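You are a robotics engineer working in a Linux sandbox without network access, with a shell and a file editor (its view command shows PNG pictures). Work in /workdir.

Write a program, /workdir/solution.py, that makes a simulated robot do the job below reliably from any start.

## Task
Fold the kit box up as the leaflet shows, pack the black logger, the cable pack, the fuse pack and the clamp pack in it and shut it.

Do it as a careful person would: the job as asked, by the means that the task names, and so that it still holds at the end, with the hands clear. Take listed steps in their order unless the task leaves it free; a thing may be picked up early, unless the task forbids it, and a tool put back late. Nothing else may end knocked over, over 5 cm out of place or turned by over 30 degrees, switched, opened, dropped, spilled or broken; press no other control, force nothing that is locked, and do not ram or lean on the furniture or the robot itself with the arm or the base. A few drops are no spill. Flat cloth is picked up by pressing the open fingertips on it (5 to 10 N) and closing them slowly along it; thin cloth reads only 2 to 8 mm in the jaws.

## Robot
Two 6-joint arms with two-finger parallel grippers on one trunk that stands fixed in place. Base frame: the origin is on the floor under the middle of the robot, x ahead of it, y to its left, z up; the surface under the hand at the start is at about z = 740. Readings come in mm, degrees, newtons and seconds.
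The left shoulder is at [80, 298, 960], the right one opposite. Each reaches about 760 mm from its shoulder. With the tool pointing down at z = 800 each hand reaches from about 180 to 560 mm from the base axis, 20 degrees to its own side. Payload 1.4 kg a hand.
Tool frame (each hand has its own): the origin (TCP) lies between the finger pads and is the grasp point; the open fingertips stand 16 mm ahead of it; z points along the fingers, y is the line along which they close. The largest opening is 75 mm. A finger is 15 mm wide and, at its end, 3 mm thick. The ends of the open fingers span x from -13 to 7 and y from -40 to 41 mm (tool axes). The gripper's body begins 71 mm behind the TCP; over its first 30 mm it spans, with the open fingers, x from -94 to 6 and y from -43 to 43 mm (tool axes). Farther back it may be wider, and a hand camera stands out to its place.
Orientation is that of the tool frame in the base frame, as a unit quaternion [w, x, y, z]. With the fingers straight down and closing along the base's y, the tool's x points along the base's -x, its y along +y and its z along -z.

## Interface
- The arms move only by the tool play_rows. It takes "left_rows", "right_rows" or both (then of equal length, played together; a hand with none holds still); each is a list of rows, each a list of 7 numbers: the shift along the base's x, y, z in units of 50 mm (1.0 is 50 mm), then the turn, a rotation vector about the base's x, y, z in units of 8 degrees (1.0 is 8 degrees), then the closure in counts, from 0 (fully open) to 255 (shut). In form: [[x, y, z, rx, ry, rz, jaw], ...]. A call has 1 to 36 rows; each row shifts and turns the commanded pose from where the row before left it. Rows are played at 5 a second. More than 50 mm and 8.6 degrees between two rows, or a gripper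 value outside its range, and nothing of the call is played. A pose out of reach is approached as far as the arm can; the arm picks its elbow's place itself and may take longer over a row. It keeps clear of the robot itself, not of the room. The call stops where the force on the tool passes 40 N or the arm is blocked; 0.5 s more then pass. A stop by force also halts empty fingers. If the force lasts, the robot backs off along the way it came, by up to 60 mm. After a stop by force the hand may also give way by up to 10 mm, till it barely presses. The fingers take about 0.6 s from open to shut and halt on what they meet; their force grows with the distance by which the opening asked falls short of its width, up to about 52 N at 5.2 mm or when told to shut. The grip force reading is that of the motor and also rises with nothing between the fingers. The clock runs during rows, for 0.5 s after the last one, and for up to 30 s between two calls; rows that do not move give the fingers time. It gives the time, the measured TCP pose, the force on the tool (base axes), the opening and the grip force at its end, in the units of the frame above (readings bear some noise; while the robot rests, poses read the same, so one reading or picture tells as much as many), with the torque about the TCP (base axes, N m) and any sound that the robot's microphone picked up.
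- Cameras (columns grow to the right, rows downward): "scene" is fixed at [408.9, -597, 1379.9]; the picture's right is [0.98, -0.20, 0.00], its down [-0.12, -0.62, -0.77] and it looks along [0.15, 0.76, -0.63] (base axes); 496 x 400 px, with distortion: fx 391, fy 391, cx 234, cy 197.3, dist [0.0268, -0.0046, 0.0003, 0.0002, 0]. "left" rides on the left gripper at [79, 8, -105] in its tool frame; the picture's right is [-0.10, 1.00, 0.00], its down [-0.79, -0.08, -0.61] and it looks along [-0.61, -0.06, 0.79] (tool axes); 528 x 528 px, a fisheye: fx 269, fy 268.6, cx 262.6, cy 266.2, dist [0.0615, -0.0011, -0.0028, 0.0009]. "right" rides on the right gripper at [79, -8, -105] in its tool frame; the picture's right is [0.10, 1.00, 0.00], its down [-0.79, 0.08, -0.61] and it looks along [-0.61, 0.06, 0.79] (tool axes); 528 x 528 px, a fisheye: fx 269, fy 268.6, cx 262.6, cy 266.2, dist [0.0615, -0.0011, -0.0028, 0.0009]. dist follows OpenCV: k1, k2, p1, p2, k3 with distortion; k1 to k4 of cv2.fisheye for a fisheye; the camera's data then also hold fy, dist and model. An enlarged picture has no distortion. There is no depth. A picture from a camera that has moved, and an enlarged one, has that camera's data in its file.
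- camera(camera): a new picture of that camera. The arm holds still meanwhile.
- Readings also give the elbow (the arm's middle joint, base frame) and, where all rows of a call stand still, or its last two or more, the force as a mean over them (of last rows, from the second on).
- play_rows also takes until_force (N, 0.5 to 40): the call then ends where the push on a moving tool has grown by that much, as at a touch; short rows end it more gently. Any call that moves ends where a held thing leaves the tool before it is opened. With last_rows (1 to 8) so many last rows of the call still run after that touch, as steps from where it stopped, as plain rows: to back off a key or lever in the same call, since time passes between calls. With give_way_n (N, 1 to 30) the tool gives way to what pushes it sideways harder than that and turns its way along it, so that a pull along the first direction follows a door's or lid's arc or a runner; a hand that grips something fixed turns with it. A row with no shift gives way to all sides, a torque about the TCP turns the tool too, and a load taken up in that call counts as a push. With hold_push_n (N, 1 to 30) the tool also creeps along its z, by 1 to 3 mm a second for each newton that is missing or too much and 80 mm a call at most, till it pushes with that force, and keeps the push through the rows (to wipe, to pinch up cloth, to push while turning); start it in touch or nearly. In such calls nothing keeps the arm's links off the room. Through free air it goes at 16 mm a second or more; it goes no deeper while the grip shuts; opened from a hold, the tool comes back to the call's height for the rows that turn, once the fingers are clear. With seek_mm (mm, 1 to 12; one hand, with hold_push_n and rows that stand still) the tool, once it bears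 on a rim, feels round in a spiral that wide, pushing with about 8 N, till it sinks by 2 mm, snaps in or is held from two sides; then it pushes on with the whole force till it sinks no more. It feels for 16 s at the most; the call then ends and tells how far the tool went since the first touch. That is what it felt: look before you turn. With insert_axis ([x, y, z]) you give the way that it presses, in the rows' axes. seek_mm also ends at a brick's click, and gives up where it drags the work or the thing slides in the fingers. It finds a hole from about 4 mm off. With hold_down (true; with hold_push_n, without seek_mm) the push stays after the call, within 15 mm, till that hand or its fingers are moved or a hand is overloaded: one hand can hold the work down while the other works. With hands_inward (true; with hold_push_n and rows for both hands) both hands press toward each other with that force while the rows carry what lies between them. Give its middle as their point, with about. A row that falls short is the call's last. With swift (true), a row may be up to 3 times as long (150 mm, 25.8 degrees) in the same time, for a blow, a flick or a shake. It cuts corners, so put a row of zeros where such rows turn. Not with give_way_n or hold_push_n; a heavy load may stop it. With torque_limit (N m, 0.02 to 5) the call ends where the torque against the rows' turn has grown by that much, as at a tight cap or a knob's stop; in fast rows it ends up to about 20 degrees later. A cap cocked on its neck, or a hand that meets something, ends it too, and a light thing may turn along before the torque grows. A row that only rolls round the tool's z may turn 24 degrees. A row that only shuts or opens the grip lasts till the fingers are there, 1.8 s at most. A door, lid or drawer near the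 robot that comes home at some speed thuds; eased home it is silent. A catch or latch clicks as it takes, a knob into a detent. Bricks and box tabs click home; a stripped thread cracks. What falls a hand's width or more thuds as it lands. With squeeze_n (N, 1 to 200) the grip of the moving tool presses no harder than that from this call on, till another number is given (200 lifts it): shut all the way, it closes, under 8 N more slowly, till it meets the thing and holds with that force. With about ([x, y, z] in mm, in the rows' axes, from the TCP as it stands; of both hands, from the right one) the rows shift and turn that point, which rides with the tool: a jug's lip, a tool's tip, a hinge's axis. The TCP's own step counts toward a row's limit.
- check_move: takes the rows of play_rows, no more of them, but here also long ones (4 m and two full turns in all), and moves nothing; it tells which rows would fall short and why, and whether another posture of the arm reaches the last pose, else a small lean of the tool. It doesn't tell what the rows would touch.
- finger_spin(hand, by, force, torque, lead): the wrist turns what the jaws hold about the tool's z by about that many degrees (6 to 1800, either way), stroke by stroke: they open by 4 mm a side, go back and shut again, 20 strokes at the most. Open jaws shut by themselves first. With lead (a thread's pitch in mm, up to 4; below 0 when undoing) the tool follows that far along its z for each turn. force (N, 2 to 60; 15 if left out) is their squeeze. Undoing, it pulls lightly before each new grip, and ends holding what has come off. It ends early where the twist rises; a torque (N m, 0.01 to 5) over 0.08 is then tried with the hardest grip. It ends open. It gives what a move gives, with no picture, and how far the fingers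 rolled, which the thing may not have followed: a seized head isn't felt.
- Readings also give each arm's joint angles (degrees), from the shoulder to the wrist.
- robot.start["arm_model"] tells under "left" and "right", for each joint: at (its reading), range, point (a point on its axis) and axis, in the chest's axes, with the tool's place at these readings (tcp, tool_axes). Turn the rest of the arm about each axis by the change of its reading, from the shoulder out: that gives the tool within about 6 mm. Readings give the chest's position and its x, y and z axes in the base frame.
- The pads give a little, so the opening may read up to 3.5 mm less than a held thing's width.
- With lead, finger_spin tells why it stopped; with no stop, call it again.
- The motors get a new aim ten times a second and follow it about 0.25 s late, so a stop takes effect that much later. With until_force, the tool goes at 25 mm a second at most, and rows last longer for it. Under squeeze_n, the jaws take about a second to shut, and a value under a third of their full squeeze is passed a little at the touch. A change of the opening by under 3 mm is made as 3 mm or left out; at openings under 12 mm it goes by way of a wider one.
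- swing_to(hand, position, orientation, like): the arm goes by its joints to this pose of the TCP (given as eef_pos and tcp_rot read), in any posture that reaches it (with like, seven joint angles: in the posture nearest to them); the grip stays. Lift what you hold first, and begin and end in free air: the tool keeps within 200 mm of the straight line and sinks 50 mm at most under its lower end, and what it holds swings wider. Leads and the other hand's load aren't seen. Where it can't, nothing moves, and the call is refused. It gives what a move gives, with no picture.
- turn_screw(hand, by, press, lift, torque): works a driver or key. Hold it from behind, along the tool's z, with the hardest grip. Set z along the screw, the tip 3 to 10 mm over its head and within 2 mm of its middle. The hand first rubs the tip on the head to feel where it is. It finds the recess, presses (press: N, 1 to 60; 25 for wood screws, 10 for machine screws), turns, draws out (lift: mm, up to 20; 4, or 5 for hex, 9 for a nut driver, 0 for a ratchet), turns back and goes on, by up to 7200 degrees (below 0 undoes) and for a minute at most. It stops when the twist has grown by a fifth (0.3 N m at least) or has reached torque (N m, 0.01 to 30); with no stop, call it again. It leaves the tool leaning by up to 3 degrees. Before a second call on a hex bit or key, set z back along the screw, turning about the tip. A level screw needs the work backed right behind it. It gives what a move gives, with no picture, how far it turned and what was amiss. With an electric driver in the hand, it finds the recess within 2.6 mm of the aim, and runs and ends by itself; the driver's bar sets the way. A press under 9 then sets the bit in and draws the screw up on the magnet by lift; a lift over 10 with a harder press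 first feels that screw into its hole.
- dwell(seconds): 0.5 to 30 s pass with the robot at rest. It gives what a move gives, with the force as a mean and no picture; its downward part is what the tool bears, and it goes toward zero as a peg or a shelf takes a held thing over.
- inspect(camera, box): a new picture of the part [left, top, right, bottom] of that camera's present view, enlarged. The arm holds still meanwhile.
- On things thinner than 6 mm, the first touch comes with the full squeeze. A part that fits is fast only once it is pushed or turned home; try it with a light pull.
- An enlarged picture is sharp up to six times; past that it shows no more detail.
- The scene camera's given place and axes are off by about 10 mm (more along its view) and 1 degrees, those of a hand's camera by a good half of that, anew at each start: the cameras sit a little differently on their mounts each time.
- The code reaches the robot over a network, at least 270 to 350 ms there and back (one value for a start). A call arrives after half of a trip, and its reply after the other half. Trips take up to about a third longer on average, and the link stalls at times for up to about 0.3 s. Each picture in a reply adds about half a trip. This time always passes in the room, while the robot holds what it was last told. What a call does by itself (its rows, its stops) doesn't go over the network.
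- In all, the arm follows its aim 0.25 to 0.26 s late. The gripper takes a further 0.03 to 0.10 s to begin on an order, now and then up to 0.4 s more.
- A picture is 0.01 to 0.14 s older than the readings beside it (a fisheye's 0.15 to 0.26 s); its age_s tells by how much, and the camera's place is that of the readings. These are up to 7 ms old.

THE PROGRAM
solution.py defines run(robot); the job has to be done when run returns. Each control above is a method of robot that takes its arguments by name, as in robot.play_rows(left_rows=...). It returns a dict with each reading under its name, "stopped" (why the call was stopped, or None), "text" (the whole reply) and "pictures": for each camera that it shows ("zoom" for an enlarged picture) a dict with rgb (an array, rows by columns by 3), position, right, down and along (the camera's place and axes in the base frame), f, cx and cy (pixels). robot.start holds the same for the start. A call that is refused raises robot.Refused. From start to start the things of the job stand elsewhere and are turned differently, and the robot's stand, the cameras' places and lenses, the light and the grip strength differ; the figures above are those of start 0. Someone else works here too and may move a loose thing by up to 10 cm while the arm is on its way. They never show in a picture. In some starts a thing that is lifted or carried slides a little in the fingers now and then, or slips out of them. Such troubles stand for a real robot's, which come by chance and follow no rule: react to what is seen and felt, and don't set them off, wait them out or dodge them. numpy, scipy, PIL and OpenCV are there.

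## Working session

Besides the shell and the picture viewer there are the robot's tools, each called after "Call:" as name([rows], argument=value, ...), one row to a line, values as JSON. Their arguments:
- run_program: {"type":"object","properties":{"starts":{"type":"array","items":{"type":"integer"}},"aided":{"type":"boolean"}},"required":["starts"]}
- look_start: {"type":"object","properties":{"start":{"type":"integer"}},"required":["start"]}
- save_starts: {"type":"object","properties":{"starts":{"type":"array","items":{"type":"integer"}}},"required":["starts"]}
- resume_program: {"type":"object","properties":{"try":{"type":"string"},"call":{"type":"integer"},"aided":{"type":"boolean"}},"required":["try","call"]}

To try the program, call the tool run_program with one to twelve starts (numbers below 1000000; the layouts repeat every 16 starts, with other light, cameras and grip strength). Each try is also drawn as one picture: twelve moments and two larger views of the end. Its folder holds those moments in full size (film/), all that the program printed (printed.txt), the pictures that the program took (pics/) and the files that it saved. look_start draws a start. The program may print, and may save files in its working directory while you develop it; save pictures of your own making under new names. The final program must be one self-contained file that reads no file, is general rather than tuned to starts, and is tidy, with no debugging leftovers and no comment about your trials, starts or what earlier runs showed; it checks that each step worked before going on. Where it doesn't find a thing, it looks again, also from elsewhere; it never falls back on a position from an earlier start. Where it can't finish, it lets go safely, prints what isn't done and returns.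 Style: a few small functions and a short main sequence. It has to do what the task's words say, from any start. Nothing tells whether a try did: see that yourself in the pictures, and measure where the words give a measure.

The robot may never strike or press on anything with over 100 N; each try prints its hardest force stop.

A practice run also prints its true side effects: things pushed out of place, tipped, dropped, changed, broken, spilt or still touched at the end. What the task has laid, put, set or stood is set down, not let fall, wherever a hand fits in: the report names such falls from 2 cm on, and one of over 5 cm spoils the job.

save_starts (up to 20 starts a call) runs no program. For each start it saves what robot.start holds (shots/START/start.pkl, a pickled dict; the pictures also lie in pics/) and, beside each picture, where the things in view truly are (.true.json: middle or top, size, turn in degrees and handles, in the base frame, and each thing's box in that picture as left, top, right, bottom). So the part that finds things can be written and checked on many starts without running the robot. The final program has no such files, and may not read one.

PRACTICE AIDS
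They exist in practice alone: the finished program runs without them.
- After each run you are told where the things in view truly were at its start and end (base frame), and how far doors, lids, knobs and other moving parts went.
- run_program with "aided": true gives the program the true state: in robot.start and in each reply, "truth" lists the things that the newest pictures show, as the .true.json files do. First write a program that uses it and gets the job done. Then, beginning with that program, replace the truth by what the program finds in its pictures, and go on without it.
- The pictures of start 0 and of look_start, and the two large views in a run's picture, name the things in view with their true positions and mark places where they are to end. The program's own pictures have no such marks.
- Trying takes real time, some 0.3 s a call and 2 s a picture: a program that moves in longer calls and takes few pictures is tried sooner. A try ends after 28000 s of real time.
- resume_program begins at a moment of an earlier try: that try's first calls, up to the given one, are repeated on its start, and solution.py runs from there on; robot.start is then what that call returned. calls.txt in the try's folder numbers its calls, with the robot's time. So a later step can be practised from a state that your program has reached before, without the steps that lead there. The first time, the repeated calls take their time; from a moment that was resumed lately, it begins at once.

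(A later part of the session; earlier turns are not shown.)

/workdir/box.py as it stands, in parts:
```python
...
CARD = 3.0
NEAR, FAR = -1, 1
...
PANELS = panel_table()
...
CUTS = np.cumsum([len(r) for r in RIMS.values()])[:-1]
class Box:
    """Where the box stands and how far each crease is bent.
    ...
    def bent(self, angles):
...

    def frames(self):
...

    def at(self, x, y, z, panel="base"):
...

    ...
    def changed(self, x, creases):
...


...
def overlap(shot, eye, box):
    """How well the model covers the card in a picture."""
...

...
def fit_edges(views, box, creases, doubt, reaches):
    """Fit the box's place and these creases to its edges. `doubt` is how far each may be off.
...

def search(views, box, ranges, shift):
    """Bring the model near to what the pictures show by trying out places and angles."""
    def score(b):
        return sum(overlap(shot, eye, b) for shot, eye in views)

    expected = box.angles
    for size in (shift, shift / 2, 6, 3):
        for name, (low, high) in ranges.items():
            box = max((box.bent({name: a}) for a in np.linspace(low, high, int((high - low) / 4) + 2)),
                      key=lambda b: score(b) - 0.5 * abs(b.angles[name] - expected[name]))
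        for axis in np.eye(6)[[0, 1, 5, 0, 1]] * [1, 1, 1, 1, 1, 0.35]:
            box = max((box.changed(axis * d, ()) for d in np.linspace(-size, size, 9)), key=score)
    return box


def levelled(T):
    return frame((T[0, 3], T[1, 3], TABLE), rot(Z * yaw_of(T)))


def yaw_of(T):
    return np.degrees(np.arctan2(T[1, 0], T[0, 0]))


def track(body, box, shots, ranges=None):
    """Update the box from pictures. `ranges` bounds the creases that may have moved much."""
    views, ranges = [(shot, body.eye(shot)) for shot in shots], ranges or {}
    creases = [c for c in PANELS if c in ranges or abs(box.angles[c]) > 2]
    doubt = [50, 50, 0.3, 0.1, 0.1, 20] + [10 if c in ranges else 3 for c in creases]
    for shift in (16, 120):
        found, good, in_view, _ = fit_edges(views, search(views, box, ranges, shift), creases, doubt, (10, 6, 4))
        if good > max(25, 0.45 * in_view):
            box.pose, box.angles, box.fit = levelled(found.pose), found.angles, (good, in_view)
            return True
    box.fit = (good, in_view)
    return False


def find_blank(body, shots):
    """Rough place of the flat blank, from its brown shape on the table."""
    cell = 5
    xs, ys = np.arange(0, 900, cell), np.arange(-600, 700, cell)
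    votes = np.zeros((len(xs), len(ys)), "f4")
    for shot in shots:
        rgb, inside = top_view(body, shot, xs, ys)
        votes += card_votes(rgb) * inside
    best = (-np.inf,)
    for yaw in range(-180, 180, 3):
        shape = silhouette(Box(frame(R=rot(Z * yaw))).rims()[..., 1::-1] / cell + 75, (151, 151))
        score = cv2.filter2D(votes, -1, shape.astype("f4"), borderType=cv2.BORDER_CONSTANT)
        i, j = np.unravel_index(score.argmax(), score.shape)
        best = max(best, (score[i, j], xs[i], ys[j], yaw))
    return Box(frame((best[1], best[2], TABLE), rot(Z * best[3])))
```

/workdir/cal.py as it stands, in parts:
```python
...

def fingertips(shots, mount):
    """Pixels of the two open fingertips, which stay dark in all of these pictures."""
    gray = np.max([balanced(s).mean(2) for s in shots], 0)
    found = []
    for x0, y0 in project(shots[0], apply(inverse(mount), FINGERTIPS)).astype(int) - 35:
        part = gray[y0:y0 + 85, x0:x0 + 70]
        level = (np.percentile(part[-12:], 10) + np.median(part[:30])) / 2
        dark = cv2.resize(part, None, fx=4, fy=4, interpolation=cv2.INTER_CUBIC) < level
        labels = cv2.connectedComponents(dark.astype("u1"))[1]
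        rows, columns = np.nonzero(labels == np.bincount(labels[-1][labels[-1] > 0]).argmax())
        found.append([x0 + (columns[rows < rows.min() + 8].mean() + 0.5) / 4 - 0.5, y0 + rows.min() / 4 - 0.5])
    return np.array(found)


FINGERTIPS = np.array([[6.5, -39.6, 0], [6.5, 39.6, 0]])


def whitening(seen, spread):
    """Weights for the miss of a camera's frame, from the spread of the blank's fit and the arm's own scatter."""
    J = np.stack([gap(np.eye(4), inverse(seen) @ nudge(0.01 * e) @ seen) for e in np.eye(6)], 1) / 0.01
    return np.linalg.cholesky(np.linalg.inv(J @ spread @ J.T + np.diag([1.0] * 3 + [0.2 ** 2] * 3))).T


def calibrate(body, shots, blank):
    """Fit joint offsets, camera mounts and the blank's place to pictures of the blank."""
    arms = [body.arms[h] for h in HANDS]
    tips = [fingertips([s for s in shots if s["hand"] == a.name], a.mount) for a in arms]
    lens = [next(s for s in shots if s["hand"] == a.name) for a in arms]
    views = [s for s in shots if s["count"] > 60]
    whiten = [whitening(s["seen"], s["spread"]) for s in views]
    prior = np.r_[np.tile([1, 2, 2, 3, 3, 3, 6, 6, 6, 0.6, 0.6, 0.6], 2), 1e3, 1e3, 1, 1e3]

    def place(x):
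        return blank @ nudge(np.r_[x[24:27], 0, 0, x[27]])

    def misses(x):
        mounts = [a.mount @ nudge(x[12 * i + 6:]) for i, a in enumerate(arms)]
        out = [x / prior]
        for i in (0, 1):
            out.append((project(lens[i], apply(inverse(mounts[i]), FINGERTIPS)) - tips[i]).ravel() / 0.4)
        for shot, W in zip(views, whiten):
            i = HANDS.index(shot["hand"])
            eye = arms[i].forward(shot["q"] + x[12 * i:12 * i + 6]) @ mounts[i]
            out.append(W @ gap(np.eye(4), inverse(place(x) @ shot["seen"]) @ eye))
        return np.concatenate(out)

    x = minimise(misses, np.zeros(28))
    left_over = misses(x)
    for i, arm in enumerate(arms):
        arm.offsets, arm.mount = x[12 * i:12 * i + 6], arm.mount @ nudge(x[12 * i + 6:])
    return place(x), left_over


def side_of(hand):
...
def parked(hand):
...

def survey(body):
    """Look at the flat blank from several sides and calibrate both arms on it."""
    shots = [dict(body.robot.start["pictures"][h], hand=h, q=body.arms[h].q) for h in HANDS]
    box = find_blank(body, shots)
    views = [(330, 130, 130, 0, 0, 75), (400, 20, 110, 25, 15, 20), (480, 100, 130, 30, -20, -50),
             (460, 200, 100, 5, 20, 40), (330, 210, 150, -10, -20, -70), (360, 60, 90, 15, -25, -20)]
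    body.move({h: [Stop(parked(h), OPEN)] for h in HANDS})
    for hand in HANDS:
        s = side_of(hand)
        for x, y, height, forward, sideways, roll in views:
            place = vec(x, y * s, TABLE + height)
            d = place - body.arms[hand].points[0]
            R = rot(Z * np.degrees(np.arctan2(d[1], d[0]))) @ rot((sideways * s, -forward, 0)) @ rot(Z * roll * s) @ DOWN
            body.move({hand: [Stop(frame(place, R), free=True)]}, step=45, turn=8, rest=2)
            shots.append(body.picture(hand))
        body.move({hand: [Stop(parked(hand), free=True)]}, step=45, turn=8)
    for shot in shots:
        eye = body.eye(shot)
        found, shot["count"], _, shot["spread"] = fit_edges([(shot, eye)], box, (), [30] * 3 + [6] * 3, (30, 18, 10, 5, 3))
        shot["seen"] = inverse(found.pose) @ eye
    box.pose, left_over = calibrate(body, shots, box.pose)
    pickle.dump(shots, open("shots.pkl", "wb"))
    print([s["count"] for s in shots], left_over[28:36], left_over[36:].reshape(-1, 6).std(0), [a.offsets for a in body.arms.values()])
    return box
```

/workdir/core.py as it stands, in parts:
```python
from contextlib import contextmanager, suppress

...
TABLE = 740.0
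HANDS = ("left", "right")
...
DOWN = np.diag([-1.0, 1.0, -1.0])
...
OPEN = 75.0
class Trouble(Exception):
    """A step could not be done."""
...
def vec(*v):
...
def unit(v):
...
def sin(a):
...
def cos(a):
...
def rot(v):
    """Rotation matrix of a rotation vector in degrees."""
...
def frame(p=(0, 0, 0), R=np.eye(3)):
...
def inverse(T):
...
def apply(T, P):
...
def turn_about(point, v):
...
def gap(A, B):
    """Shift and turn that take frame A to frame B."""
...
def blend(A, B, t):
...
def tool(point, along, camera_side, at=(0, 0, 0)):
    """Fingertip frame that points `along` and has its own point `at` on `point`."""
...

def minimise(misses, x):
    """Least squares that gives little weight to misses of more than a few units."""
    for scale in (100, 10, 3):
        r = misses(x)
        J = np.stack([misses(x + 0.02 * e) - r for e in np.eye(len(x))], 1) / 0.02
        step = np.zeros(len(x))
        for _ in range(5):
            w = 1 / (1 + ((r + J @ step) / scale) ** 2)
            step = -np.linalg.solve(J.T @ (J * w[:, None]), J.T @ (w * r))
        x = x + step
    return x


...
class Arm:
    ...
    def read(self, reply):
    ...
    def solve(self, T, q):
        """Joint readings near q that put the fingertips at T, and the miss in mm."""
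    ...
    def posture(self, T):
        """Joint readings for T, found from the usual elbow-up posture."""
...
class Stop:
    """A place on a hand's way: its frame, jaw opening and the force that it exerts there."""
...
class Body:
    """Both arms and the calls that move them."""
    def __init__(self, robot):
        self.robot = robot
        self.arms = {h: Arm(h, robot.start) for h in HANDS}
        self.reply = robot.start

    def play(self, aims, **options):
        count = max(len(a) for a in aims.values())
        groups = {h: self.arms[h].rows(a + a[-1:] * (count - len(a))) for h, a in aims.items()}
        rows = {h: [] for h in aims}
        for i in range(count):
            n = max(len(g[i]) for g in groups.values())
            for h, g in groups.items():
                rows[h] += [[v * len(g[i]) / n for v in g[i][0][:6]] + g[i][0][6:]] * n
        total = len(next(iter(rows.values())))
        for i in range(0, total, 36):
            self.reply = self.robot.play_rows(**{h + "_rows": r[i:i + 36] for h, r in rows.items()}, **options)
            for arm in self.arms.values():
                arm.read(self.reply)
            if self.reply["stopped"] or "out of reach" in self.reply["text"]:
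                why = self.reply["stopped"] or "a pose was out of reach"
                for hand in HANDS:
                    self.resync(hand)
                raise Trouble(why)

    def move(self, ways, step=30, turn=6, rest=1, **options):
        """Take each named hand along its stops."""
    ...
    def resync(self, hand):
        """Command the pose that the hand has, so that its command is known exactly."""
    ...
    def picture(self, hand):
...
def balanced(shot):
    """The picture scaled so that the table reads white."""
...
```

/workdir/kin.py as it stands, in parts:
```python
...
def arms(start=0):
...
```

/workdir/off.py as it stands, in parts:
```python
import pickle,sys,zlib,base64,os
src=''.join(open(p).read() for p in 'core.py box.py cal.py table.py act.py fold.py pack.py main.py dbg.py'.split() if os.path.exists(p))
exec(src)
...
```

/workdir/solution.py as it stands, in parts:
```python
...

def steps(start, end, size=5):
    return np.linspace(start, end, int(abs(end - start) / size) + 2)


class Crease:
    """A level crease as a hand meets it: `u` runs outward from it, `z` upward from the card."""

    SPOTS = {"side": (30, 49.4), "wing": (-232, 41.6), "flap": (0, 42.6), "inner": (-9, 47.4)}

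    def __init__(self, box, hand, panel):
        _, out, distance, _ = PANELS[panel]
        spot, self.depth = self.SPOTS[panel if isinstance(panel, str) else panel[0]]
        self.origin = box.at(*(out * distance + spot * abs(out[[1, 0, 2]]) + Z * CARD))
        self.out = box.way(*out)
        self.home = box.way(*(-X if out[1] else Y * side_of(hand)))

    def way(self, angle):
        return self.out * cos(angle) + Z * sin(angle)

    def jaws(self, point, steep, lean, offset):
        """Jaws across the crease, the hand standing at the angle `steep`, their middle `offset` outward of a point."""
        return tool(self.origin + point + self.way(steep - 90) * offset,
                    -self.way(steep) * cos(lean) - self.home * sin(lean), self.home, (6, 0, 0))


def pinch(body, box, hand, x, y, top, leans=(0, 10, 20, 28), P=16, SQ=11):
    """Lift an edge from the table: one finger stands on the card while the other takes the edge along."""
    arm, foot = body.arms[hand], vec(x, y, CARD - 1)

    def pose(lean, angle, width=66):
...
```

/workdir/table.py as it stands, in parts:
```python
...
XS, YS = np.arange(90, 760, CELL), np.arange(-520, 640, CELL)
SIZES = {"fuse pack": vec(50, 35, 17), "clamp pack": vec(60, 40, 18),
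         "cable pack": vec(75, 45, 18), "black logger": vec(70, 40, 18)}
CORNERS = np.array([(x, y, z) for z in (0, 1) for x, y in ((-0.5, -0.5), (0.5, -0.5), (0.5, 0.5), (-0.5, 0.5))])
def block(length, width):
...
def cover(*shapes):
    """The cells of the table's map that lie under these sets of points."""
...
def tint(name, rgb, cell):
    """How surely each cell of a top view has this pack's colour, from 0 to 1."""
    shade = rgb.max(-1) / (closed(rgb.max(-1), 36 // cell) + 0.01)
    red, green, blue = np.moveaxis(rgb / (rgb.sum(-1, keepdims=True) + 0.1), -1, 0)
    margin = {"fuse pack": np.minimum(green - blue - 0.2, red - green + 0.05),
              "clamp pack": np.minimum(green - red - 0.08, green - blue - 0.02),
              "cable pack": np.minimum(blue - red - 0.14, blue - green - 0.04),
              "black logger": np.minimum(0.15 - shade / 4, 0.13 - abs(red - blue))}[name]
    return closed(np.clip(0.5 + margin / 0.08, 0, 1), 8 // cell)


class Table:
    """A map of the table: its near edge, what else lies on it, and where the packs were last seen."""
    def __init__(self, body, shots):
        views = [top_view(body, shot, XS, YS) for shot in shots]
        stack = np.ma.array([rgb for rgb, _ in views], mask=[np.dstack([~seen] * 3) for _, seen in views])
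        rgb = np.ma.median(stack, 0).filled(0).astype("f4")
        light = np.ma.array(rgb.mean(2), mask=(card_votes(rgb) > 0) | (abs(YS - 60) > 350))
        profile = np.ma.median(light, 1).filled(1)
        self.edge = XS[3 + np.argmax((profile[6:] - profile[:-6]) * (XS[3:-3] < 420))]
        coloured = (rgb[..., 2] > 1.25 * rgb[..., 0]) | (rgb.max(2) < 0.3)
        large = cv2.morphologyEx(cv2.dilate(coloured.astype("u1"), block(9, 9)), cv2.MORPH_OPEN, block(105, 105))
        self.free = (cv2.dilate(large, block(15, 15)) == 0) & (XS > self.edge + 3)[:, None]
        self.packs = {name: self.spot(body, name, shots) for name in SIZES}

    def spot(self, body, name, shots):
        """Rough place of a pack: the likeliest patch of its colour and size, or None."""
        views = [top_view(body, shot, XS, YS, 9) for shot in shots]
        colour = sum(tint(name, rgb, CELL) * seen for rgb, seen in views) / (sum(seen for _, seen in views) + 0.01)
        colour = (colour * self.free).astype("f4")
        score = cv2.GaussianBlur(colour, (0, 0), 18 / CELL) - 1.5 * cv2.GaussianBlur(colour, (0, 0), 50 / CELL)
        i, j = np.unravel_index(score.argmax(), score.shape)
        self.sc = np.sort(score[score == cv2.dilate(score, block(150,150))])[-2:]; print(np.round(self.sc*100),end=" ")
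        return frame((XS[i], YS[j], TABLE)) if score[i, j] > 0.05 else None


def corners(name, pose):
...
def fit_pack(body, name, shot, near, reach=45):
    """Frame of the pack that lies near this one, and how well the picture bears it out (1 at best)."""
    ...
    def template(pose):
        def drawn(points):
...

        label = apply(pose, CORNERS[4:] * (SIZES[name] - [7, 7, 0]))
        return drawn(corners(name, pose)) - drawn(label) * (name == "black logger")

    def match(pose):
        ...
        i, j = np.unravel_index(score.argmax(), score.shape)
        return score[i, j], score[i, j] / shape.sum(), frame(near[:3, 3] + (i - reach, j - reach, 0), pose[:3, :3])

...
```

```bash
cd /workdir && python3 - <<'E'
s=open('table.py').read()
s=s.replace('''self.sc = np.sort(score[score == cv2.dilate(score, block(150,150))])[-2:]; print(np.round(self.sc*100),end=" ")
        ''','')
s=s.replace('green - blue - 0.2,','green - blue - 0.165,').replace('blue - red - 0.14','blue - red - 0.12')
s=s.replace('''    red, green, blue = np.moveaxis(rgb / (rgb.sum(-1, keepdims=True) + 0.1), -1, 0)
''','''    shares = rgb / (rgb.sum(-1, keepdims=True) + 0.1)
    red, green, blue = np.moveaxis(shares, -1, 0)
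''').replace('0.13 - abs(red - blue))','0.1 - np.ptp(shares, axis=-1))')
s=s.replace('''        label = apply(pose, CORNERS[4:] * (SIZES[name] - [7, 7, 0]))
        return drawn(corners(name, pose)) - drawn(label) * (name == "black logger")
''','''        shape, label = drawn(corners(name, pose)), drawn(apply(pose, CORNERS[4:] * (SIZES[name] - [7, 7, 0])))
        return 2 * shape - cv2.dilate(shape, np.ones((11, 11), "u1")) - label * (name == "black logger")
''').replace('score[i, j] / shape.sum()','score[i, j] / abs(shape).sum()')
s=s.replace('''        self.packs = {name: self.spot(body, name, shots) for name in SIZES}

    def spot(self, body, name, shots):
        """Rough place of a pack: the likeliest patch of its colour and size, or None."""
''','''        self.packs = {name: self.spots(body, name, shots)[0] for name in SIZES}

    def spots(self, body, name, shots):
        """Rough places where a pack may lie: the patches of its colour and size, the likeliest first."""
''').replace('''        i, j = np.unravel_index(score.argmax(), score.shape)
        return frame((XS[i], YS[j], TABLE)) if score[i, j] > 0.05 else None
''','''        peaks = np.argwhere((score == cv2.dilate(score, block(120, 120))) & (score >= 0.6 * score.max()))
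        return [frame((XS[i], YS[j], TABLE)) for i, j in sorted(peaks, key=lambda peak: -score[tuple(peak)])[:3]]
''')
open('table.py','w').write(s)

s=open('cal.py').read()
s=s.replace('''def fingertips(shots, mount):
    """Pixels of the two open fingertips, which stay dark in all of these pictures."""
    gray = np.max([balanced(s).mean(2) for s in shots], 0)
    found = []
''','''FINGERTIPS = np.array([[6.5, -39.6, 0], [6.5, 39.6, 0]])


def brightest(shots):
    """Each pixel at its brightest. Only the gripper stays dark."""
    return np.max([balanced(s).mean(2) for s in shots], 0)


def fingertips(shots, mount):
    """Pixels of the two open fingertips."""
    gray, found = brightest(shots), []
''').replace('''FINGERTIPS = np.array([[6.5, -39.6, 0], [6.5, 39.6, 0]])


def whitening''','def whitening')
s=s.replace('''    left_over = misses(x)
''','').replace('return place(x), left_over','return place(x)')
i=s.index('def survey')
s=s[:i]+'''def tour(body, hand):
    """Pictures from postures that turn each of the arm's joints both ways."""
    s, shots = side_of(hand), []
    for x, y, height, forward, sideways, roll in (
            (330, 130, 130, 0, 0, 75), (400, 20, 110, 25, 15, 20), (480, 100, 130, 30, -20, -50),
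            (460, 200, 100, 5, 20, 40), (330, 210, 150, -10, -20, -70), (360, 60, 90, 15, -25, -20),
            (380, 280, 170, 15, 10, 0)):
        place = vec(x, y * s, TABLE + height)
        d = place - body.arms[hand].points[0]
        R = rot(Z * np.degrees(np.arctan2(d[1], d[0]))) @ rot((sideways * s, -forward, 0)) @ rot(Z * roll * s) @ DOWN
        body.move({hand: [Stop(frame(place, R), free=True)]}, step=45, turn=8, rest=2)
        shots.append(body.picture(hand))
    body.move({hand: [Stop(parked(hand), free=True)]}, step=45, turn=8, rest=2)
    return shots + [body.picture(hand)]


def survey(body):
    """Look at the table from many sides, find the blank and the packs, and calibrate both arms on the blank."""
    shots = [dict(body.robot.start["pictures"][h], hand=h, q=body.arms[h].q) for h in HANDS]
    for hand in HANDS:
        body.resync(hand)
    body.move({h: [Stop(parked(h), OPEN)] for h in HANDS})
    for hand in HANDS:
        shots += tour(body, hand)
        gripper = brightest([s for s in shots if s["hand"] == hand]) < 0.42
        body.arms[hand].blind = cv2.dilate(gripper.astype("u1"), np.ones((9, 9), "u1"))
    box = find_blank(body, shots)
    for shot in shots:
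        eye = body.eye(shot)
        found, shot["count"], _, shot["spread"] = fit_edges([(shot, eye)], box, (), [30] * 3 + [6] * 3, (30, 18, 10, 5, 3))
        shot["seen"] = inverse(found.pose) @ eye
    if sum(shot["count"] > 60 for shot in shots) < 8:
        raise Trouble("the flat box was not found")
    box.pose = calibrate(body, shots, box.pose)
    return box, Table(body, shots)
'''
open('cal.py','w').write(s)

s=open('box.py').read()
a=s.index('def search'); b=s.index('def find_blank')
s=s[:a]+'''def search(views, box, ranges, shift):
    """Bring the model near to what the pictures show by trying out places and angles."""
    def score(b):
        return sum(overlap(shot, eye, b) for shot, eye in views) - 0.5 * sum(abs(b.angles[c] - expected[c]) for c in ranges)

    def bends(name):
        """The box with this crease at each angle, and again with the next crease making up for it."""
        child = next((c for c in ranges if PANELS[c][0] == name and (PANELS[c][1] == PANELS[name][1]).all()), None)
        for angle in steps(*ranges[name], 4):
            yield box.bent({name: angle})
            if child:
                yield box.bent({name: angle, child: np.clip(box.angles[child] + box.angles[name] - angle, *ranges[child])})

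    expected = box.angles
    for size in (shift, shift / 2, 6, 3):
        for axis in np.eye(6)[[0, 1, 5, 0, 1]] * [1, 1, 1, 1, 1, 0.35]:
            box = max((box.changed(axis * d, ()) for d in np.linspace(-size, size, 9)), key=score)
        for name in ranges:
            box = max(bends(name), key=score)
    return box


def track(body, box, shots, ranges=None, enough=0.6):
    """Update the box from pictures if the model meets `enough` of its edges in them.

    `ranges` bounds the creases that may have moved much."""
    views, ranges = [(shot, body.eye(shot)) for shot in shots], ranges or {}
    creases = [c for c in PANELS if c in ranges or abs(box.angles[c]) > 2]
    doubt = [50, 50, 0.3, 0.1, 0.1, 20] + [10 if c in ranges else 3 for c in creases]
    for shift in (16, 120):
        found, good, in_view, _ = fit_edges(views, search(views, box, ranges, shift), creases, doubt, (10, 6, 4))
        if good > max(25, enough * in_view):
            box.pose, box.angles = levelled(found.pose), found.angles
            return True
    return False


'''+s[b:]
open('box.py','w').write(s)
s=open('core.py').read()
s=s.replace('''def minimise''','''def steps(start, end, size=5):
    return np.linspace(start, end, int(abs(end - start) / size) + 2)


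def yaw_of(T):
    return np.degrees(np.arctan2(T[1, 0], T[0, 0]))


def on_table(x, y, yaw=0):
    return frame((x, y, TABLE), rot(Z * yaw))


def levelled(T):
    return on_table(T[0, 3], T[1, 3], yaw_of(T))


def raised(T, height):
    return frame(Z * height) @ T


def at_height(T, height):
    return raised(T, max(0, TABLE + height - T[2, 3]))


def backed(T, distance):
    return T @ frame(-Z * distance)


def minimise''')
open('core.py','w').write(s)
E
cat > act.py <<'E'


# ---------------------------------------------------------------- handling

def strain(arm, poses):
    """How far a run of poses takes the arm beyond what it does with ease."""
    q, worst = arm.posture(poses[0])[0], 0
    for T in poses:
        q, miss = arm.solve(T, q)
        worst = max(worst, miss + max(0, q[2] - 152) + max(0, 50 - q[2]))
    return round(worst)


def easiest(arm, options, poses):
    """The first of the options whose poses the arm takes with most ease."""
    return min(options, key=lambda option: strain(arm, poses(option)))


def placed(box, point, along, camera_side, at=(0, 0, 0)):
    """Fingertip frame given in the box's axes."""
    return box.pose @ tool(vec(*point), vec(*along), vec(*camera_side), at)


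def reaching(body, hand, point, lean):
    """Fingertip frame on a point, with the hand leaning toward its shoulder."""
    out = unit((point - body.arms[hand].points[0]) * [1, 1, 0])
    return tool(point, out * sin(lean) - Z * cos(lean), -out)


def way_to(body, hand, pose, jaw=None, height=110):
    """Stops that lead up, across and down to a pose."""
    now = body.arms[hand].place()
    return [Stop(at_height(now, height)), Stop(at_height(pose, height), jaw, free=True), Stop(pose)]


def go(body, hand, pose, jaw=None, height=110):
    """Come down to a pose from above, and once more with the miss allowed for if it was large."""
    aim, stops = pose, way_to(body, hand, raised(pose, 16), jaw, height)
    for _ in range(2):
        body.move({hand: stops + [Stop(raised(aim, h)) for h in (8, 4, 1.5, 0)]}, step=40, turn=8)
        miss = gap(body.arms[hand].pose(), pose)[:3]
        if np.linalg.norm(miss) < 3.5:
            break
        aim = frame(miss.clip(-5, 5) * 0.8) @ aim
        stops = [Stop(raised(aim, 16))] * 2


def park(body, *hands, height=110):
    body.move({h: way_to(body, h, parked(h), OPEN, height) for h in hands}, step=45, turn=8)


def lift_off(body, *hands):
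    poses = {h: body.arms[h].place() for h in hands}
    body.move({h: [Stop(T), Stop(raised(T, 60))] for h, T in poses.items()})


def let_go(body, hand, jaw=40):
    here = body.arms[hand].place()
    body.move({hand: [Stop(here)] * 3 + [Stop(here, jaw)] * 2 + [Stop(backed(here, 60))]})


def withdraw(body):
    """Let go with both hands and take them clear."""
    for hand in ("right", "left"):
        with suppress(Trouble):
            let_go(body, hand, min(OPEN, body.arms[hand].width + 30))
        with suppress(Trouble):
            park(body, hand, height=250)


@contextmanager
def recovering(body):
    """Give up a step that goes wrong, so that it can be tried again after a new look."""
    try:
        yield
    except Trouble:
        withdraw(body)


def check_grip(body, hand, least, what):
    if body.arms[hand].width < least:
        raise Trouble(f"the {what} is not in the jaws")


def look(body, box, ranges=None, y=0):
    """Update the box from two pictures taken over it, or from more if they aren't enough."""
    shots = []
    for dx, dy, enough in ((-50, 0, None), (50, 0, 0.62), (-30, 70, 0.58), (30, 100, 0.45)):
        spot = box.at(dx, max(y, dy), 140)
        spot[0] = np.clip(spot[0], 270, 460)
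        view = tool(spot, box.way(sin(8), 0, -cos(8)), box.way(-1, 0, 0))
        body.move({"left": way_to(body, "left", view, OPEN)}, step=45, turn=8, rest=2)
        shots.append(body.picture("left"))
        if enough and track(body, box, shots, ranges, enough):
            return
    raise Trouble("the box could not be made out")


def drag(body, box, goal):
    """Slide the blank to a new place under the fingertips of both hands."""
    spots = {"left": (-40, 112, CARD + 1), "right": (-40, -215, CARD + 1)}

    def pose(hand, t):
        return reaching(body, hand, apply(blend(box.pose, goal, t), spots[hand]), 15)

    body.move({h: way_to(body, h, raised(pose(h, 0), 8), 0) for h in HANDS}, step=40, turn=8)
    body.move({h: [Stop(pose(h, 0)), Stop(pose(h, 0), push=-Z * 9)] for h in HANDS}, step=4)
    ways = {h: pose(h, 1)[:3, 3] - pose(h, 0)[:3, 3] for h in HANDS}
    count = int(max(np.linalg.norm(w) for w in ways.values()) / 7) + 2
    body.move({h: [Stop(pose(h, t), push=-Z * 9 + 5 * w / (np.linalg.norm(w) + 2)) for t in np.linspace(0, 1.05, count)]
               for h, w in ways.items()}, rest=2)
    lift_off(body, *HANDS)
    box.pose = goal


def press_down(body, box, hand):
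    """Keep the blank still with a hand that leans away to its own side."""
    s = side_of(hand)
    pose = placed(box, (0, 110 if hand == "left" else -250, CARD + 1), (0.1, -sin(38) * s, -cos(38)), Y * s, (6, 0, 0))
    go(body, hand, raised(pose, 8), 30)
    body.move({hand: [Stop(pose, push=-Z * force) for force in (0, 2, 5, 8, 10)]}, step=4)
E
cat > fold.py <<'E'


# ---------------------------------------------------------------- sides and ears

def swing(box, grip, crease, angles):
    """Frames of a grip that rides on a panel while its crease bends."""
    return [box.bent({crease: a}).frames()[crease] @ grip for a in angles]


class SideCrease:
    """A side's crease as the left hand meets it. Angles count up from the flat side."""

    DEPTH = 49.4

    def __init__(self, box, s):
        self.origin, self.out, self.home = box.at(91.4 * s, 30, CARD), box.way(s, 0, 0), box.way(0, 1, 0)

    def way(self, angle):
        return self.out * cos(angle) + Z * sin(angle)

    def jaws(self, point, steep, lean, offset):
        """Jaws across the crease, the hand standing at the angle `steep`, their middle `offset` outward of a point."""
        return tool(self.origin + point + self.way(steep - 90) * offset,
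                    -self.way(steep) * cos(lean) - self.home * sin(lean), self.home, (6, 0, 0))


def lift_ear(body, box, s):
    """Lift a front ear from the table: one finger stands on the card while the other takes the ear's end along."""
    foot = vec(111 * s, 77, CARD - 1)

    def pose(lean, angle, width=66):
        return box.pose @ turn_about(foot, X * angle) @ tool(foot, vec(sin(lean), 0, -cos(lean)), -X, (5, -width / 2, 0))

    lean = easiest(body.arms["left"], (0, 10, 20, 28), lambda a: [pose(a, t) for t in (-4, 20, 40, 58)])
    go(body, "left", raised(pose(lean, -4, OPEN), 10), OPEN)
    stops = [Stop(pose(lean, -4, w), w, -Z * 3) for w in (OPEN, OPEN, 70, 65, 65)]
    body.move({"left": stops + [Stop(pose(lean, -4), push=-Z * force) for force in (8, 13, 16)]}, step=4)
    stops = [Stop(pose(lean, a), 0, -Z * 16) for a in np.r_[-4, -4, -4, -3:4, steps(5, 58, 4)]]
    body.move({"left": stops}, rest=2, squeeze_n=11)
    check_grip(body, "left", 45, "ear")
    body.move({"left": [Stop(pose(lean, 58, 70), 70)] * 2 + [Stop(backed(pose(lean, 58, 70), 40))]})
    box.angles["front ear", s] = 28


def twist_side(body, box, s):
    """Start a side by turning it at its lifted ear."""
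    side = ("side", s)
    grips = [tool(vec(117 * s, 112, 4), vec(0, -sin(a), -cos(a)), Y, (6, 0, 0)) for a in (20, 30)]
    grip = easiest(body.arms["left"], grips, lambda g: swing(box, g, side, (0, 20, 40, 54)))
    start = box.frames()[side] @ grip
    go(body, "left", backed(start, 30), 66)
    body.move({"left": [Stop(start), Stop(start, push=-Z * 3)]}, step=10)
    body.move({"left": [Stop(start, 0, -Z * 3)]}, rest=4, squeeze_n=30)
    check_grip(body, "left", 30, "ear")
    body.move({"left": [Stop(T, push=-Z * 3) for T in swing(box, grip, side, steps(0, 54))]}, rest=2)
    back = swing(box, grip, side, steps(54, 25, 7))
    body.move({"left": [Stop(T) for T in back] + [Stop(back[-1], 66)] * 2 + [Stop(backed(back[-1], 50))]})
    box.angles[side] = 24


def lever_side(body, box, s):
    """Take a started side nearly upright, with one finger in its crease and the other at its edge."""
    crease = SideCrease(box, s)

    def pose(lean, steep, width=46):
        return crease.jaws(-crease.out * 2.4, steep, lean, width / 2)

    lean, top = easiest(body.arms["left"], [(a, t) for t in (145, 135) for a in (10, 25, 35)],
                        lambda o: [pose(o[0], t) for t in (90, 120, o[1])])
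    go(body, "left", raised(pose(lean, 90, 62), 8), 62)
    stops = [Stop(pose(lean, 90, 62), push=-Z * force) for force in (0, 6, 12)]
    stops += [Stop(pose(lean, a), 0, -Z * 12) for a in np.r_[90, 90, steps(90, top)]]
    body.move({"left": stops}, rest=2, squeeze_n=15)
    body.move({"left": [Stop(pose(lean, top, 64), 64)] * 2 + [Stop(backed(pose(lean, top - 20, 64), 50))]})
    box.angles["side", s] = 42


def overbend_side(body, box, s, top):
    """Draw a side upright between the jaws, then bend it well past upright."""
    crease, start = SideCrease(box, s), min(box.angles["side", s], 65)
    deep = min(crease.DEPTH * sin(start) - 6, 0.55 * crease.DEPTH)

    def stop(lean, angle, clear=0):
        steep = max(angle, 90)
        width = deep * sin(steep - angle) / cos(steep - angle) + CARD + 2 * clear
        edge = crease.way(angle) * crease.DEPTH + (crease.way(angle - 90) - Z) * CARD / 2
        pose = crease.jaws(edge - crease.way(steep) * deep, steep, lean, clear - width / 2)
        return Stop(pose, width if angle < 88 else 0, -Z * np.interp(angle, (start, 90, top), (0, 2, 8)))

    lean = easiest(body.arms["left"], (10, 20, 30), lambda a: [stop(a, t).pose for t in (start, 90, 115, 135)])
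    ready = stop(lean, start, 12)
    go(body, "left", ready.pose, ready.jaw)
    body.move({"left": [stop(lean, a) for a in np.r_[start, steps(start, 90, 8)]]}, rest=2, squeeze_n=200)
    check_grip(body, "left", 1, "side")
    body.move({"left": [stop(lean, a) for a in steps(90, top)]}, rest=3)
    back = [stop(lean, a) for a in steps(top, 90, 7)]
    body.move({"left": back + [Stop(back[-1].pose, 36)] * 2 + [Stop(backed(back[-1].pose, 50))]})
    box.angles.update({("side", s): 84, ("front ear", s): 0, ("back ear", s): -8})


def ear_grip(body, box, hand, ear):
    """The easiest way to take an ear from above: its strain, the grip and the ear's angle to begin at."""
    s, out = ear[1], PANELS[ear][1]
    upright, spot = box.bent({("side", s): 88}), X * s * 128 + out * 121 + Z * CARD / 2
    options = [(tool(spot, -X * s, out * c), max(a, box.angles[ear])) for a in (5, 20, 35) for c in (-1, 1)]
    return min(((strain(body.arms[hand], swing(upright, grip, ear, (first, 90, 125, 162))), grip, first)
                for grip, first in options), key=lambda option: option[0])


def turn_ear(body, box, hand, ear):
    """Take an ear by its faces and roll it in, well past square."""
    _, grip, first = ear_grip(body, box, hand, ear)
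    upright = box.bent({("side", ear[1]): 88})
    poses = swing(upright, grip, ear, steps(first, 166, 7))
    start = poses[0].copy()
    start[:2, 3] = box.at(*grip[:3, 3], ear)[:2]
    go(body, hand, start, 44)
    stops = [Stop(blend(start, poses[0], t), 44 * (1 - t)) for t in (0.3, 0.6, 1, 1, 1)]
    body.move({hand: stops + [Stop(T) for T in poses]}, turn=8, rest=3, squeeze_n=200)
    check_grip(body, hand, 1, "ear")
    back = swing(upright, grip, ear, steps(166, 90, 7))
    body.move({hand: [Stop(T) for T in back] + [Stop(back[-1], 30)] * 2 + [Stop(raised(back[-1], 50))]}, turn=8, rest=0)
    box.angles[ear] = 86


# ---------------------------------------------------------------- the front wall

def hold_side(body, box):
    """Keep the box still and its near side upright with the right hand."""
    def pose(angle):
        spot = box.bent({("side", NEAR): angle}).at(-118, -25, CARD / 2, ("side", NEAR)) * [1, 1, 0] + Z * (TABLE + 11)
        return tool(spot, box.way(0, sin(30), -cos(30)), box.way(0, -1, 0))

    go(body, "right", pose(box.angles["side", NEAR]), 40)
    body.move({"right": [Stop(pose(a), w) for a, w in ((82, 26), (88, 12), (91, 0))]}, rest=4, squeeze_n=200)
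    check_grip(body, "right", 1, "side")
    box.angles["side", NEAR] = 90
    return pose(91)


def front_stop(box, y, z, tilt, width, finger, push=(0, 0)):
    """Jaws across the front wall with the tip of the inner (-1) or outer (1) finger at (y, z)."""
    return Stop(placed(box, (0, y, z), (0, -sin(tilt), -cos(tilt)), -X, (0, finger * width / 2, 0)), width, box.way(0, *push))


def raise_front(body, box, held):
    """Tip the box by its held side, slip a finger under its front edge and push the front wall up."""
    def stop(angle, radius, force=4):
        return front_stop(box, 86.5 + radius * cos(angle), 5 + radius * sin(angle), 35, 70, 1,
                          (-force, force * cos(angle) / 4))

    def tip(angle, force=0):
        return Stop(turn_about(box.at(0, -341, 0), box.way(angle, 0, 0)) @ held, push=-Z * force)

    body.move({"right": [tip(a) for a in (0, 1, 2, 3, 3.6)]})
    go(body, "left", stop(0, 125).pose, 70)
    body.move({"left": [stop(0, r, 0) for r in (110, 100, 93, 88)]})
    body.move({"right": [tip(2), tip(1, 3.6), tip(0, 9), tip(0, 18)],
               "left": [stop(a, 88, f) for a, f in ((0, 1), (2, 2), (4, 3), (6, 4))]})
    body.move({"left": [stop(a, 88) for a in steps(8, 86, 6)]})
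    body.move({"left": [stop(a, 90, 0) for a in (80, 65, 50)] + [Stop(raised(stop(35, 115).pose, 70))]})
    box.angles.update(front=42, top=2, inner=5)


def roll_front(body, box):
    """Roll the inner wall over the ears and down into the box."""
    def stop(y, z, width=0, push=(0, 0)):
        return front_stop(box, y + 2, z, 0, width, -1, push)

    go(body, "left", stop(168, 62).pose, 0, 130)
    body.move({"left": [stop(y, z, 0, (-4, 0)) for y, z in ((128, 70), (105, 84), (85, 90), (70, 87))]}, step=8, rest=0)
    over = [stop(84 - 36 * sin(a), 55 + 36 * cos(a), min(54, 2 * (a - 30)), (-7 * cos(a), -6 * sin(a)))
            for a in steps(35, 90, 7)]
    down = [stop(48 + (50 - z) / 4, z, 52 - (50 - z) / 2.5, (0, -5)) for z in steps(50, 16, 4)]
    body.move({"left": over + down}, rest=2)
    body.move({"left": [stop(y, 17, w, (0, -1)) for y, w in np.linspace((57, 36), (74, 14), 7)]}, squeeze_n=25)
    box.angles.update({"front": 90, "top": 80, "inner": 98, ("side", FAR): 90})


def squeeze_front(body, box):
    """Squeeze the double wall so that its tabs start in their slots."""
    def stop(lean, force):
        return Stop(placed(box, (0, 83, 19), (0, sin(lean), -cos(lean)), -X), 0, -Z * force)

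    body.move({"left": [stop(0, 1)] * 6 + [stop(0, 8), stop(4, 8), stop(8, 8)]}, rest=2, squeeze_n=25)
    check_grip(body, "left", 6, "double wall")
    body.move({"left": [stop(3, 1)]})
    let_go(body, "left")


def press_front(body, box):
    """Press the tabs home from above."""
    pose = placed(box, (0, 82, 53), -Z, Y)
    go(body, "left", raised(pose, 10), 70)
    body.move({"left": [Stop(pose, push=-Z * force) for force in (0, 8, 16, 22, 26)]}, step=4, rest=3)
    lift_off(body, "left")


# ---------------------------------------------------------------- the lid

def holding(box, force=0, tilt=0):
    """The left hand on the double front wall, with the box's back end tipped up by `tilt`."""
    return Stop(placed(tipped(box, tilt), (0, 83, 20), -Z, -X), push=-Z * force)


def tipped(box, angle):
    return Box(turn_about(box.at(0, 88, 0), box.way(-angle, 0, 0)) @ box.pose, box.angles)


def take_hold(body, box):
    go(body, "left", holding(box).pose, 44)
    body.move({"left": [Stop(holding(box).pose, 0)]}, rest=6, squeeze_n=30)
    check_grip(body, "left", 6, "double wall")


def carry(body, box, goal):
    """Slide the held box to a new place."""
    body.move({"left": [holding(box), holding(Box(goal)), holding(Box(goal), 10)]}, step=12, turn=4, rest=2)
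    box.pose = goal


def release(body, box):
    here = holding(box)
    body.move({"left": [here] * 3 + [Stop(here.pose, 44)] * 2 + [Stop(raised(here.pose, 70))]})


def by_flap(box, back, lid, flap=0, lean=15):
    grip = tool(vec(0, -320, CARD / 2), vec(sin(lean), cos(lean), 0), -X)
    return Stop(box.bent({"back": back, "lid": lid, "flap": flap}).frames()["flap"] @ grip)


def raise_lid(body, box):
    """Tip the box so that the lid stands clear of the table, take its flap and swing it up."""
    body.move({"left": [holding(box, tilt=a) for a in steps(0, 22, 3)]})
    start = by_flap(tipped(box, 22), -3, box.angles["lid"]).pose
    body.move({"right": way_to(body, "right", backed(start, 50), 70) + [Stop(start)]}, step=40, turn=8)
    body.move({"right": [Stop(start, 0)]}, rest=4, squeeze_n=200)
    held, tilts = body.arms["right"].width > 1, np.linspace(22, 0, 9)
    body.move({"left": [holding(box, tilt=a) for a in tilts] + [holding(box, 12)],
               "right": [by_flap(tipped(box, a), 0, 35 - 1.6 * a) if held else Stop(backed(start, 60)) for a in tilts]})
    check_grip(body, "right", 1, "flap")
    body.move({"right": [by_flap(box, 0, a) for a in np.r_[steps(35, 108, 7), steps(108, 55, 10)]]})
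    let_go(body, "right", 60)
    box.angles["lid"] = 45


def raise_back(body, box, top):
    """Tip the box, lay the fingers under its back wall and push that upright by its top corner."""
    def stop(tilt, angle, force=0):
        wall = tipped(box, tilt).bent({"back": angle})
        steep = np.interp(tilt + angle, (16, 100), (27, 92))
        along = box.way(sin(15), cos(15) * cos(steep), -cos(15) * sin(steep))
        pose = tool(wall.at(0, -136, -10, "back"), along, box.way(-1, 0, 0), (0, 0, -24))
        return Stop(pose, 0, wall.way(0, 0, force, "back"))

    start, angles = stop(16, -10).pose, np.linspace(0, top, 15)
    body.move({"right": way_to(body, "right", backed(start, 270), 0, 230)}, step=45, turn=8)
    body.move({"left": [holding(box, tilt=a) for a in steps(0, 16, 3)]})
    body.move({"right": [Stop(backed(start, d)) for d in (60, 30, 10, 0)]})
    for part in np.split(angles, 3):
        tilts = np.interp(part, (10, 55), (16, 0))
        stops = [stop(t, a, min(6, 2 + a / 3)) for t, a in zip(tilts, part)]
        against = [Stop(holding(box, tilt=t).pose, push=-s.push * [0.5, 0.5, 0] - Z * 4) for t, s in zip(tilts, stops)]
        body.move({"right": stops, "left": against}, rest=2)
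    body.move({"right": [stop(0, a) for a in steps(top - 15, 30, 15)] + [Stop(backed(stop(0, 30).pose, 130))],
               "left": [holding(box, 12)]})
    park(body, "right")
    box.angles.update(back=0.45 * top, lid=45)


def turn_wing(body, box, s):
    """Take a wing by its faces from the flap's end and roll it in, well past square."""
    wing, grip = ("wing", s), tool(vec(119 * s, -268, CARD / 2), Y, -X * s)

    def pose(angle, lid=78 - box.angles["back"]):
        return box.bent({"lid": lid, wing: angle}).frames()[wing] @ grip

    first = max(0, box.angles[wing])
    start, end = pose(first, box.angles["lid"]), pose(88)
    body.move({"right": way_to(body, "right", backed(start, 80), OPEN, 270) + [Stop(backed(start, d)) for d in (30, 8, 3, 0)]},
              step=40, turn=8)
    body.move({"right": [Stop(start, 0)]}, rest=4, squeeze_n=200)
    check_grip(body, "right", 1, "wing")
    body.move({"right": [Stop(pose(a)) for a in steps(first + 10, 166, 7)]}, turn=8, rest=3)
    stops = [Stop(pose(a)) for a in steps(166, 100, 7)] + [Stop(end)] + [Stop(end, 24)] * 2
    body.move({"right": stops + [Stop(backed(end, 85)), Stop(raised(backed(end, 85), 20))]}, turn=8, rest=0)
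    box.angles.update({"lid": 40, wing: 87})


def turn_flap(body, box):
    """Take the flap by its faces and bend it well past square while lowering the lid."""
    first = [box.angles[c] for c in ("back", "lid", "flap")]
    start = by_flap(box, *first).pose
    body.move({"right": way_to(body, "right", backed(start, 60), OPEN, 290) + [Stop(start)]}, step=40, turn=8)
    body.move({"right": [Stop(start, 0)]}, rest=4, squeeze_n=200)
    check_grip(body, "right", 1, "flap")
    body.move({"right": [by_flap(box, *a) for a in np.linspace(first, (0, 10, 149), 20)]}, rest=2)
    stops = [by_flap(box, *a) for a in np.linspace((0, 10, 149), (10, 35, 80), 8)]
    body.move({"right": stops + [Stop(stops[-1].pose, OPEN)] * 2 + [Stop(raised(backed(stops[-1].pose, 40), 60))]})
    box.angles.update(back=15, lid=35, flap=82)


def flank(box, back, steep, forward=0, down=0):
    """The shut right fingers with their side on the back wall's top corner."""
    lean = np.interp(steep, (139, 151), (21, 31))
    along = box.way(sin(lean), cos(lean) * cos(steep), -cos(lean) * sin(steep))
    corner = box.bent({"back": back}).at(0, -136.5, 0, "back")
    return Stop(tool(corner, along, box.way(-1, 0, 0), (0, 10, -26)), 0, box.way(0, forward, -down))


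def at_front(box, y, z, force=0):
    """The shut left fingers, pointing at the box from the front."""
    lean = np.interp(z, (36, 60), (58, 70))
    return Stop(placed(box, (15, y, z), (0.15, -sin(lean), -cos(lean)), -X), 0, box.way(0, -force, 0))


def lower_lid(body, box):
    """Push the back wall upright against the left hand, then roll over its corner to bring the lid down."""
    back = box.angles["back"]
    go(body, "left", at_front(box, 96, 36).pose, 0)
    start = at_height(flank(box, back - 8, 36).pose, 7)
    body.move({"right": way_to(body, "right", backed(start, 140), 0, 200) + [Stop(backed(start, d)) for d in (30, 10, 0)]},
              step=40, turn=8)
    path = [flank(box, b, np.interp(b, (back - 8, 90), (36, 80)), np.interp(b, (back, back + 25), (0, 5)))
            for b in steps(back, 92, 6)]
    path += [flank(box, 92, s, 5, np.interp(s, (90, 130), (0, 7))) for s in steps(85, 129)]
    body.move({"right": path, "left": [at_front(box, 90, 36, 3)]}, rest=2)


def tuck_flap(body, box):
    """Guide the flap in behind the front wall with the left hand while the lid comes down."""
    body.move({"left": [at_front(box, y, z) for y, z in ((104, 45), (106, 80), (90, 82), (78, 80), (68, 78))]}, step=8, rest=2)
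    body.move({"right": [flank(box, 92, s, 3, 7) for s in np.linspace(129, 137, 6)],
               "left": [at_front(box, y, z) for y, z in np.linspace((68, 78), (72, 58), 6)]}, rest=2)
    body.move({"left": [at_front(box, 110, 70), at_front(box, 190, 90)], "right": [flank(box, 92, 138, 0, 8)]})


def roll_lid_home(body, box):
    for steep in (143, 147, 151):
        body.move({"right": [flank(box, 92, steep, 0, 14)]}, rest=2)
    stops = [flank(box, 92, steep, 0, down) for steep, down in ((150, 8), (147, 3), (144, 1), (140, 0), (135, 0), (128, 0))]
    body.move({"right": stops + [Stop(raised(stops[-1].pose, 60))]})
    park(body, "right", height=200)
    box.angles.update(back=88, lid=93, flap=86)
E
cat > pack.py <<'E'


# ---------------------------------------------------------------- moving packs

SLOTS = {"fuse pack": (46, -36), "clamp pack": (42, 28), "cable pack": (-37, -36), "black logger": (-40, 28)}


def hand_for(pose):
    return "left" if pose[1, 3] > 0 else "right"


def safe_height(box, start, end):
    """How high a hand with a pack has to go between two frames to clear the box."""
    rims = box.rims().reshape(-1, 3)
    way = np.linspace(start[:2, 3], end[:2, 3], 20)
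    near = np.linalg.norm(rims[:, None, :2] - way, axis=2).min(1) < 62
    return rims[near, 2].max(initial=TABLE + 20) - TABLE + 30


def fly(body, box, hand, pose, jaw=None):
    """Take an empty hand to a pose high above the table."""
    height = max(110, safe_height(box, body.arms[hand].place(), pose) + 10)
    body.move({hand: way_to(body, hand, pose, jaw, height)}, step=45, turn=8, rest=2)


def sight(body, box, name, near, hand):
    """Look at a place from close by. Gives the frame of the pack if it lies there."""
    radius = np.linalg.norm((near[:3, 3] - body.arms[hand].points[0])[:2])
    view = backed(reaching(body, hand, near[:3, 3], np.interp(radius, (380, 620), (5, 34))), 115)
    fly(body, box, hand, at_height(view, safe_height(box, view, view)), OPEN)
    pose, quality = fit_pack(body, name, body.picture(hand), near)
    return pose if quality > 0.5 else None


def overview(body, box, x, y, lean):
    shots = []
    for hand in HANDS:
        fly(body, box, hand, reaching(body, hand, vec(x, y * side_of(hand), TABLE + 240), lean), OPEN)
        shots.append(body.picture(hand))
    return shots


def find_pack(body, box, table, name, hand=None):
    """Look for a pack where it last was, then from other places over the whole table."""
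    spots, shots = [table.packs[name]], []
    for view in ((300, 270, 10), (380, 190, 20), (330, 330, 25), None):
        for spot in spots:
            eye = hand or hand_for(spot)
            pose = sight(body, box, name, spot, eye)
            if pose is not None:
                table.packs[name] = pose
                return eye
            fly(body, box, eye, parked(eye))
        if view:
            shots += overview(body, box, *view)
            spots, hand = table.spots(body, name, shots), None
    raise Trouble(f"the {name} was not found")


def obstacles(box, table, name):
    """Points on the standing parts of the box and on the other packs."""
    rims = box.rims().reshape(-1, 3)
    tops = [corners(other, pose)[4:] for other, pose in table.packs.items() if other != name]
    return np.vstack([rims[rims[:, 2] > TABLE + 10]] + [np.linspace(top, np.roll(top, 1, 0), 6).reshape(-1, 3) for top in tops])


def touched(pose, jaw, points):
    """How many of the points lie within the hand."""
    x, y, depth = (apply(inverse(pose), points) * [1, 1, -1]).T
    across = abs(y) < np.minimum(jaw / 2 + 4 + 0.25 * depth, 50)
    return int(((depth > -3) & across & (x > np.maximum(-8 - depth, -98)) & (x < np.where(depth > 112, 104, 9))).sum())


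class Grasp:
    """One way to take a pack: across its width or length, with the hand leaning back by `tilt`."""

    def __init__(self, name, turn, tilt, spare):
        self.name, self.width = name, SIZES[name][1 if turn % 180 == 0 else 0]
        self.jaw = min(OPEN, self.width + spare)
        self.grip = frame(R=rot(Z * turn)) @ tool(vec(10 * sin(tilt) - 4, 0, 5), vec(sin(tilt), 0, -cos(tilt)), -X)

    def cost(self, arm, start, goal, points):
        ends = start @ self.grip, goal @ self.grip
        hits = touched(ends[0], self.jaw, points) + touched(ends[1], self.width + 12, points)
        return 3 * hits + strain(arm, [blend(*ends, t) for t in (0, 0.33, 0.66, 1)])


def best_grasp(body, box, table, name, hand, goals, turns, tilts):
    """The grasp and the goal that suit the arm and keep the hand clear, and what they still cost."""
    points, best = obstacles(box, table, name), (np.inf,)
    for goal, spare, tilt, turn in product(goals, (26, 12), tilts, turns):
        grasp = Grasp(name, turn, tilt, spare)
        for end in (goal, goal @ frame(R=rot(Z * 180))):
            if (end @ grasp.grip)[0, 0] < 0.5:
                best = min(best, (grasp.cost(body.arms[hand], table.packs[name], end, points), grasp, end), key=lambda b: b[0])
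        if best[0] == 0:
            break
    return best


def pick_up(body, box, hand, grasp, pose):
    grip = pose @ grasp.grip
    fly(body, box, hand, raised(grip, 70), OPEN)
    seen, quality = fit_pack(body, grasp.name, body.picture(hand), pose)
    miss = gap(pose, seen)
    if quality < 0.45 or np.linalg.norm(miss[:2]) > 20:
        raise Trouble(f"the {grasp.name} has moved")
    grip = frame(miss[:3]) @ grip
    body.move({hand: [Stop(raised(grip, 45), grasp.jaw)] + [Stop(raised(grip, h)) for h in (25, 14, 7, 3, 0)]})
    body.move({hand: [Stop(grip, 0)]}, rest=6, squeeze_n=25)
    if abs(body.arms[hand].width - grasp.width + 1) > 5:
        raise Trouble(f"the {grasp.name} is not in the jaws")


def set_down(body, hand, grasp, goal):
    grip = goal @ grasp.grip
    body.move({hand: [Stop(raised(grip, h)) for h in (50, 35, 22, 12, 6, 2, 0)] + [Stop(grip, push=-Z * 3)]}, step=20, rest=2)
    body.move({hand: [Stop(grip), Stop(grip, grasp.width + 12), Stop(grip), Stop(raised(grip, 25)), Stop(raised(grip, 75))]})


def carry_pack(body, box, hand, grasp, goal):
    """Take the held pack over its goal, no higher than is needed."""
    here, there = body.arms[hand].place(), goal @ grasp.grip
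    height = safe_height(box, here, there)
    body.move({hand: [Stop(at_height(here, height)), Stop(at_height(there, height))]}, step=22, turn=5)
    check_grip(body, hand, grasp.width - 8, grasp.name)


def move_pack(body, box, table, hand, grasp, goal):
    """Take a pack to its goal. If that goes wrong with the pack still held, it is put back."""
    start = table.packs[grasp.name]
    pick_up(body, box, hand, grasp, start)
    try:
        carry_pack(body, box, hand, grasp, goal)
        set_down(body, hand, grasp, goal)
    except Trouble:
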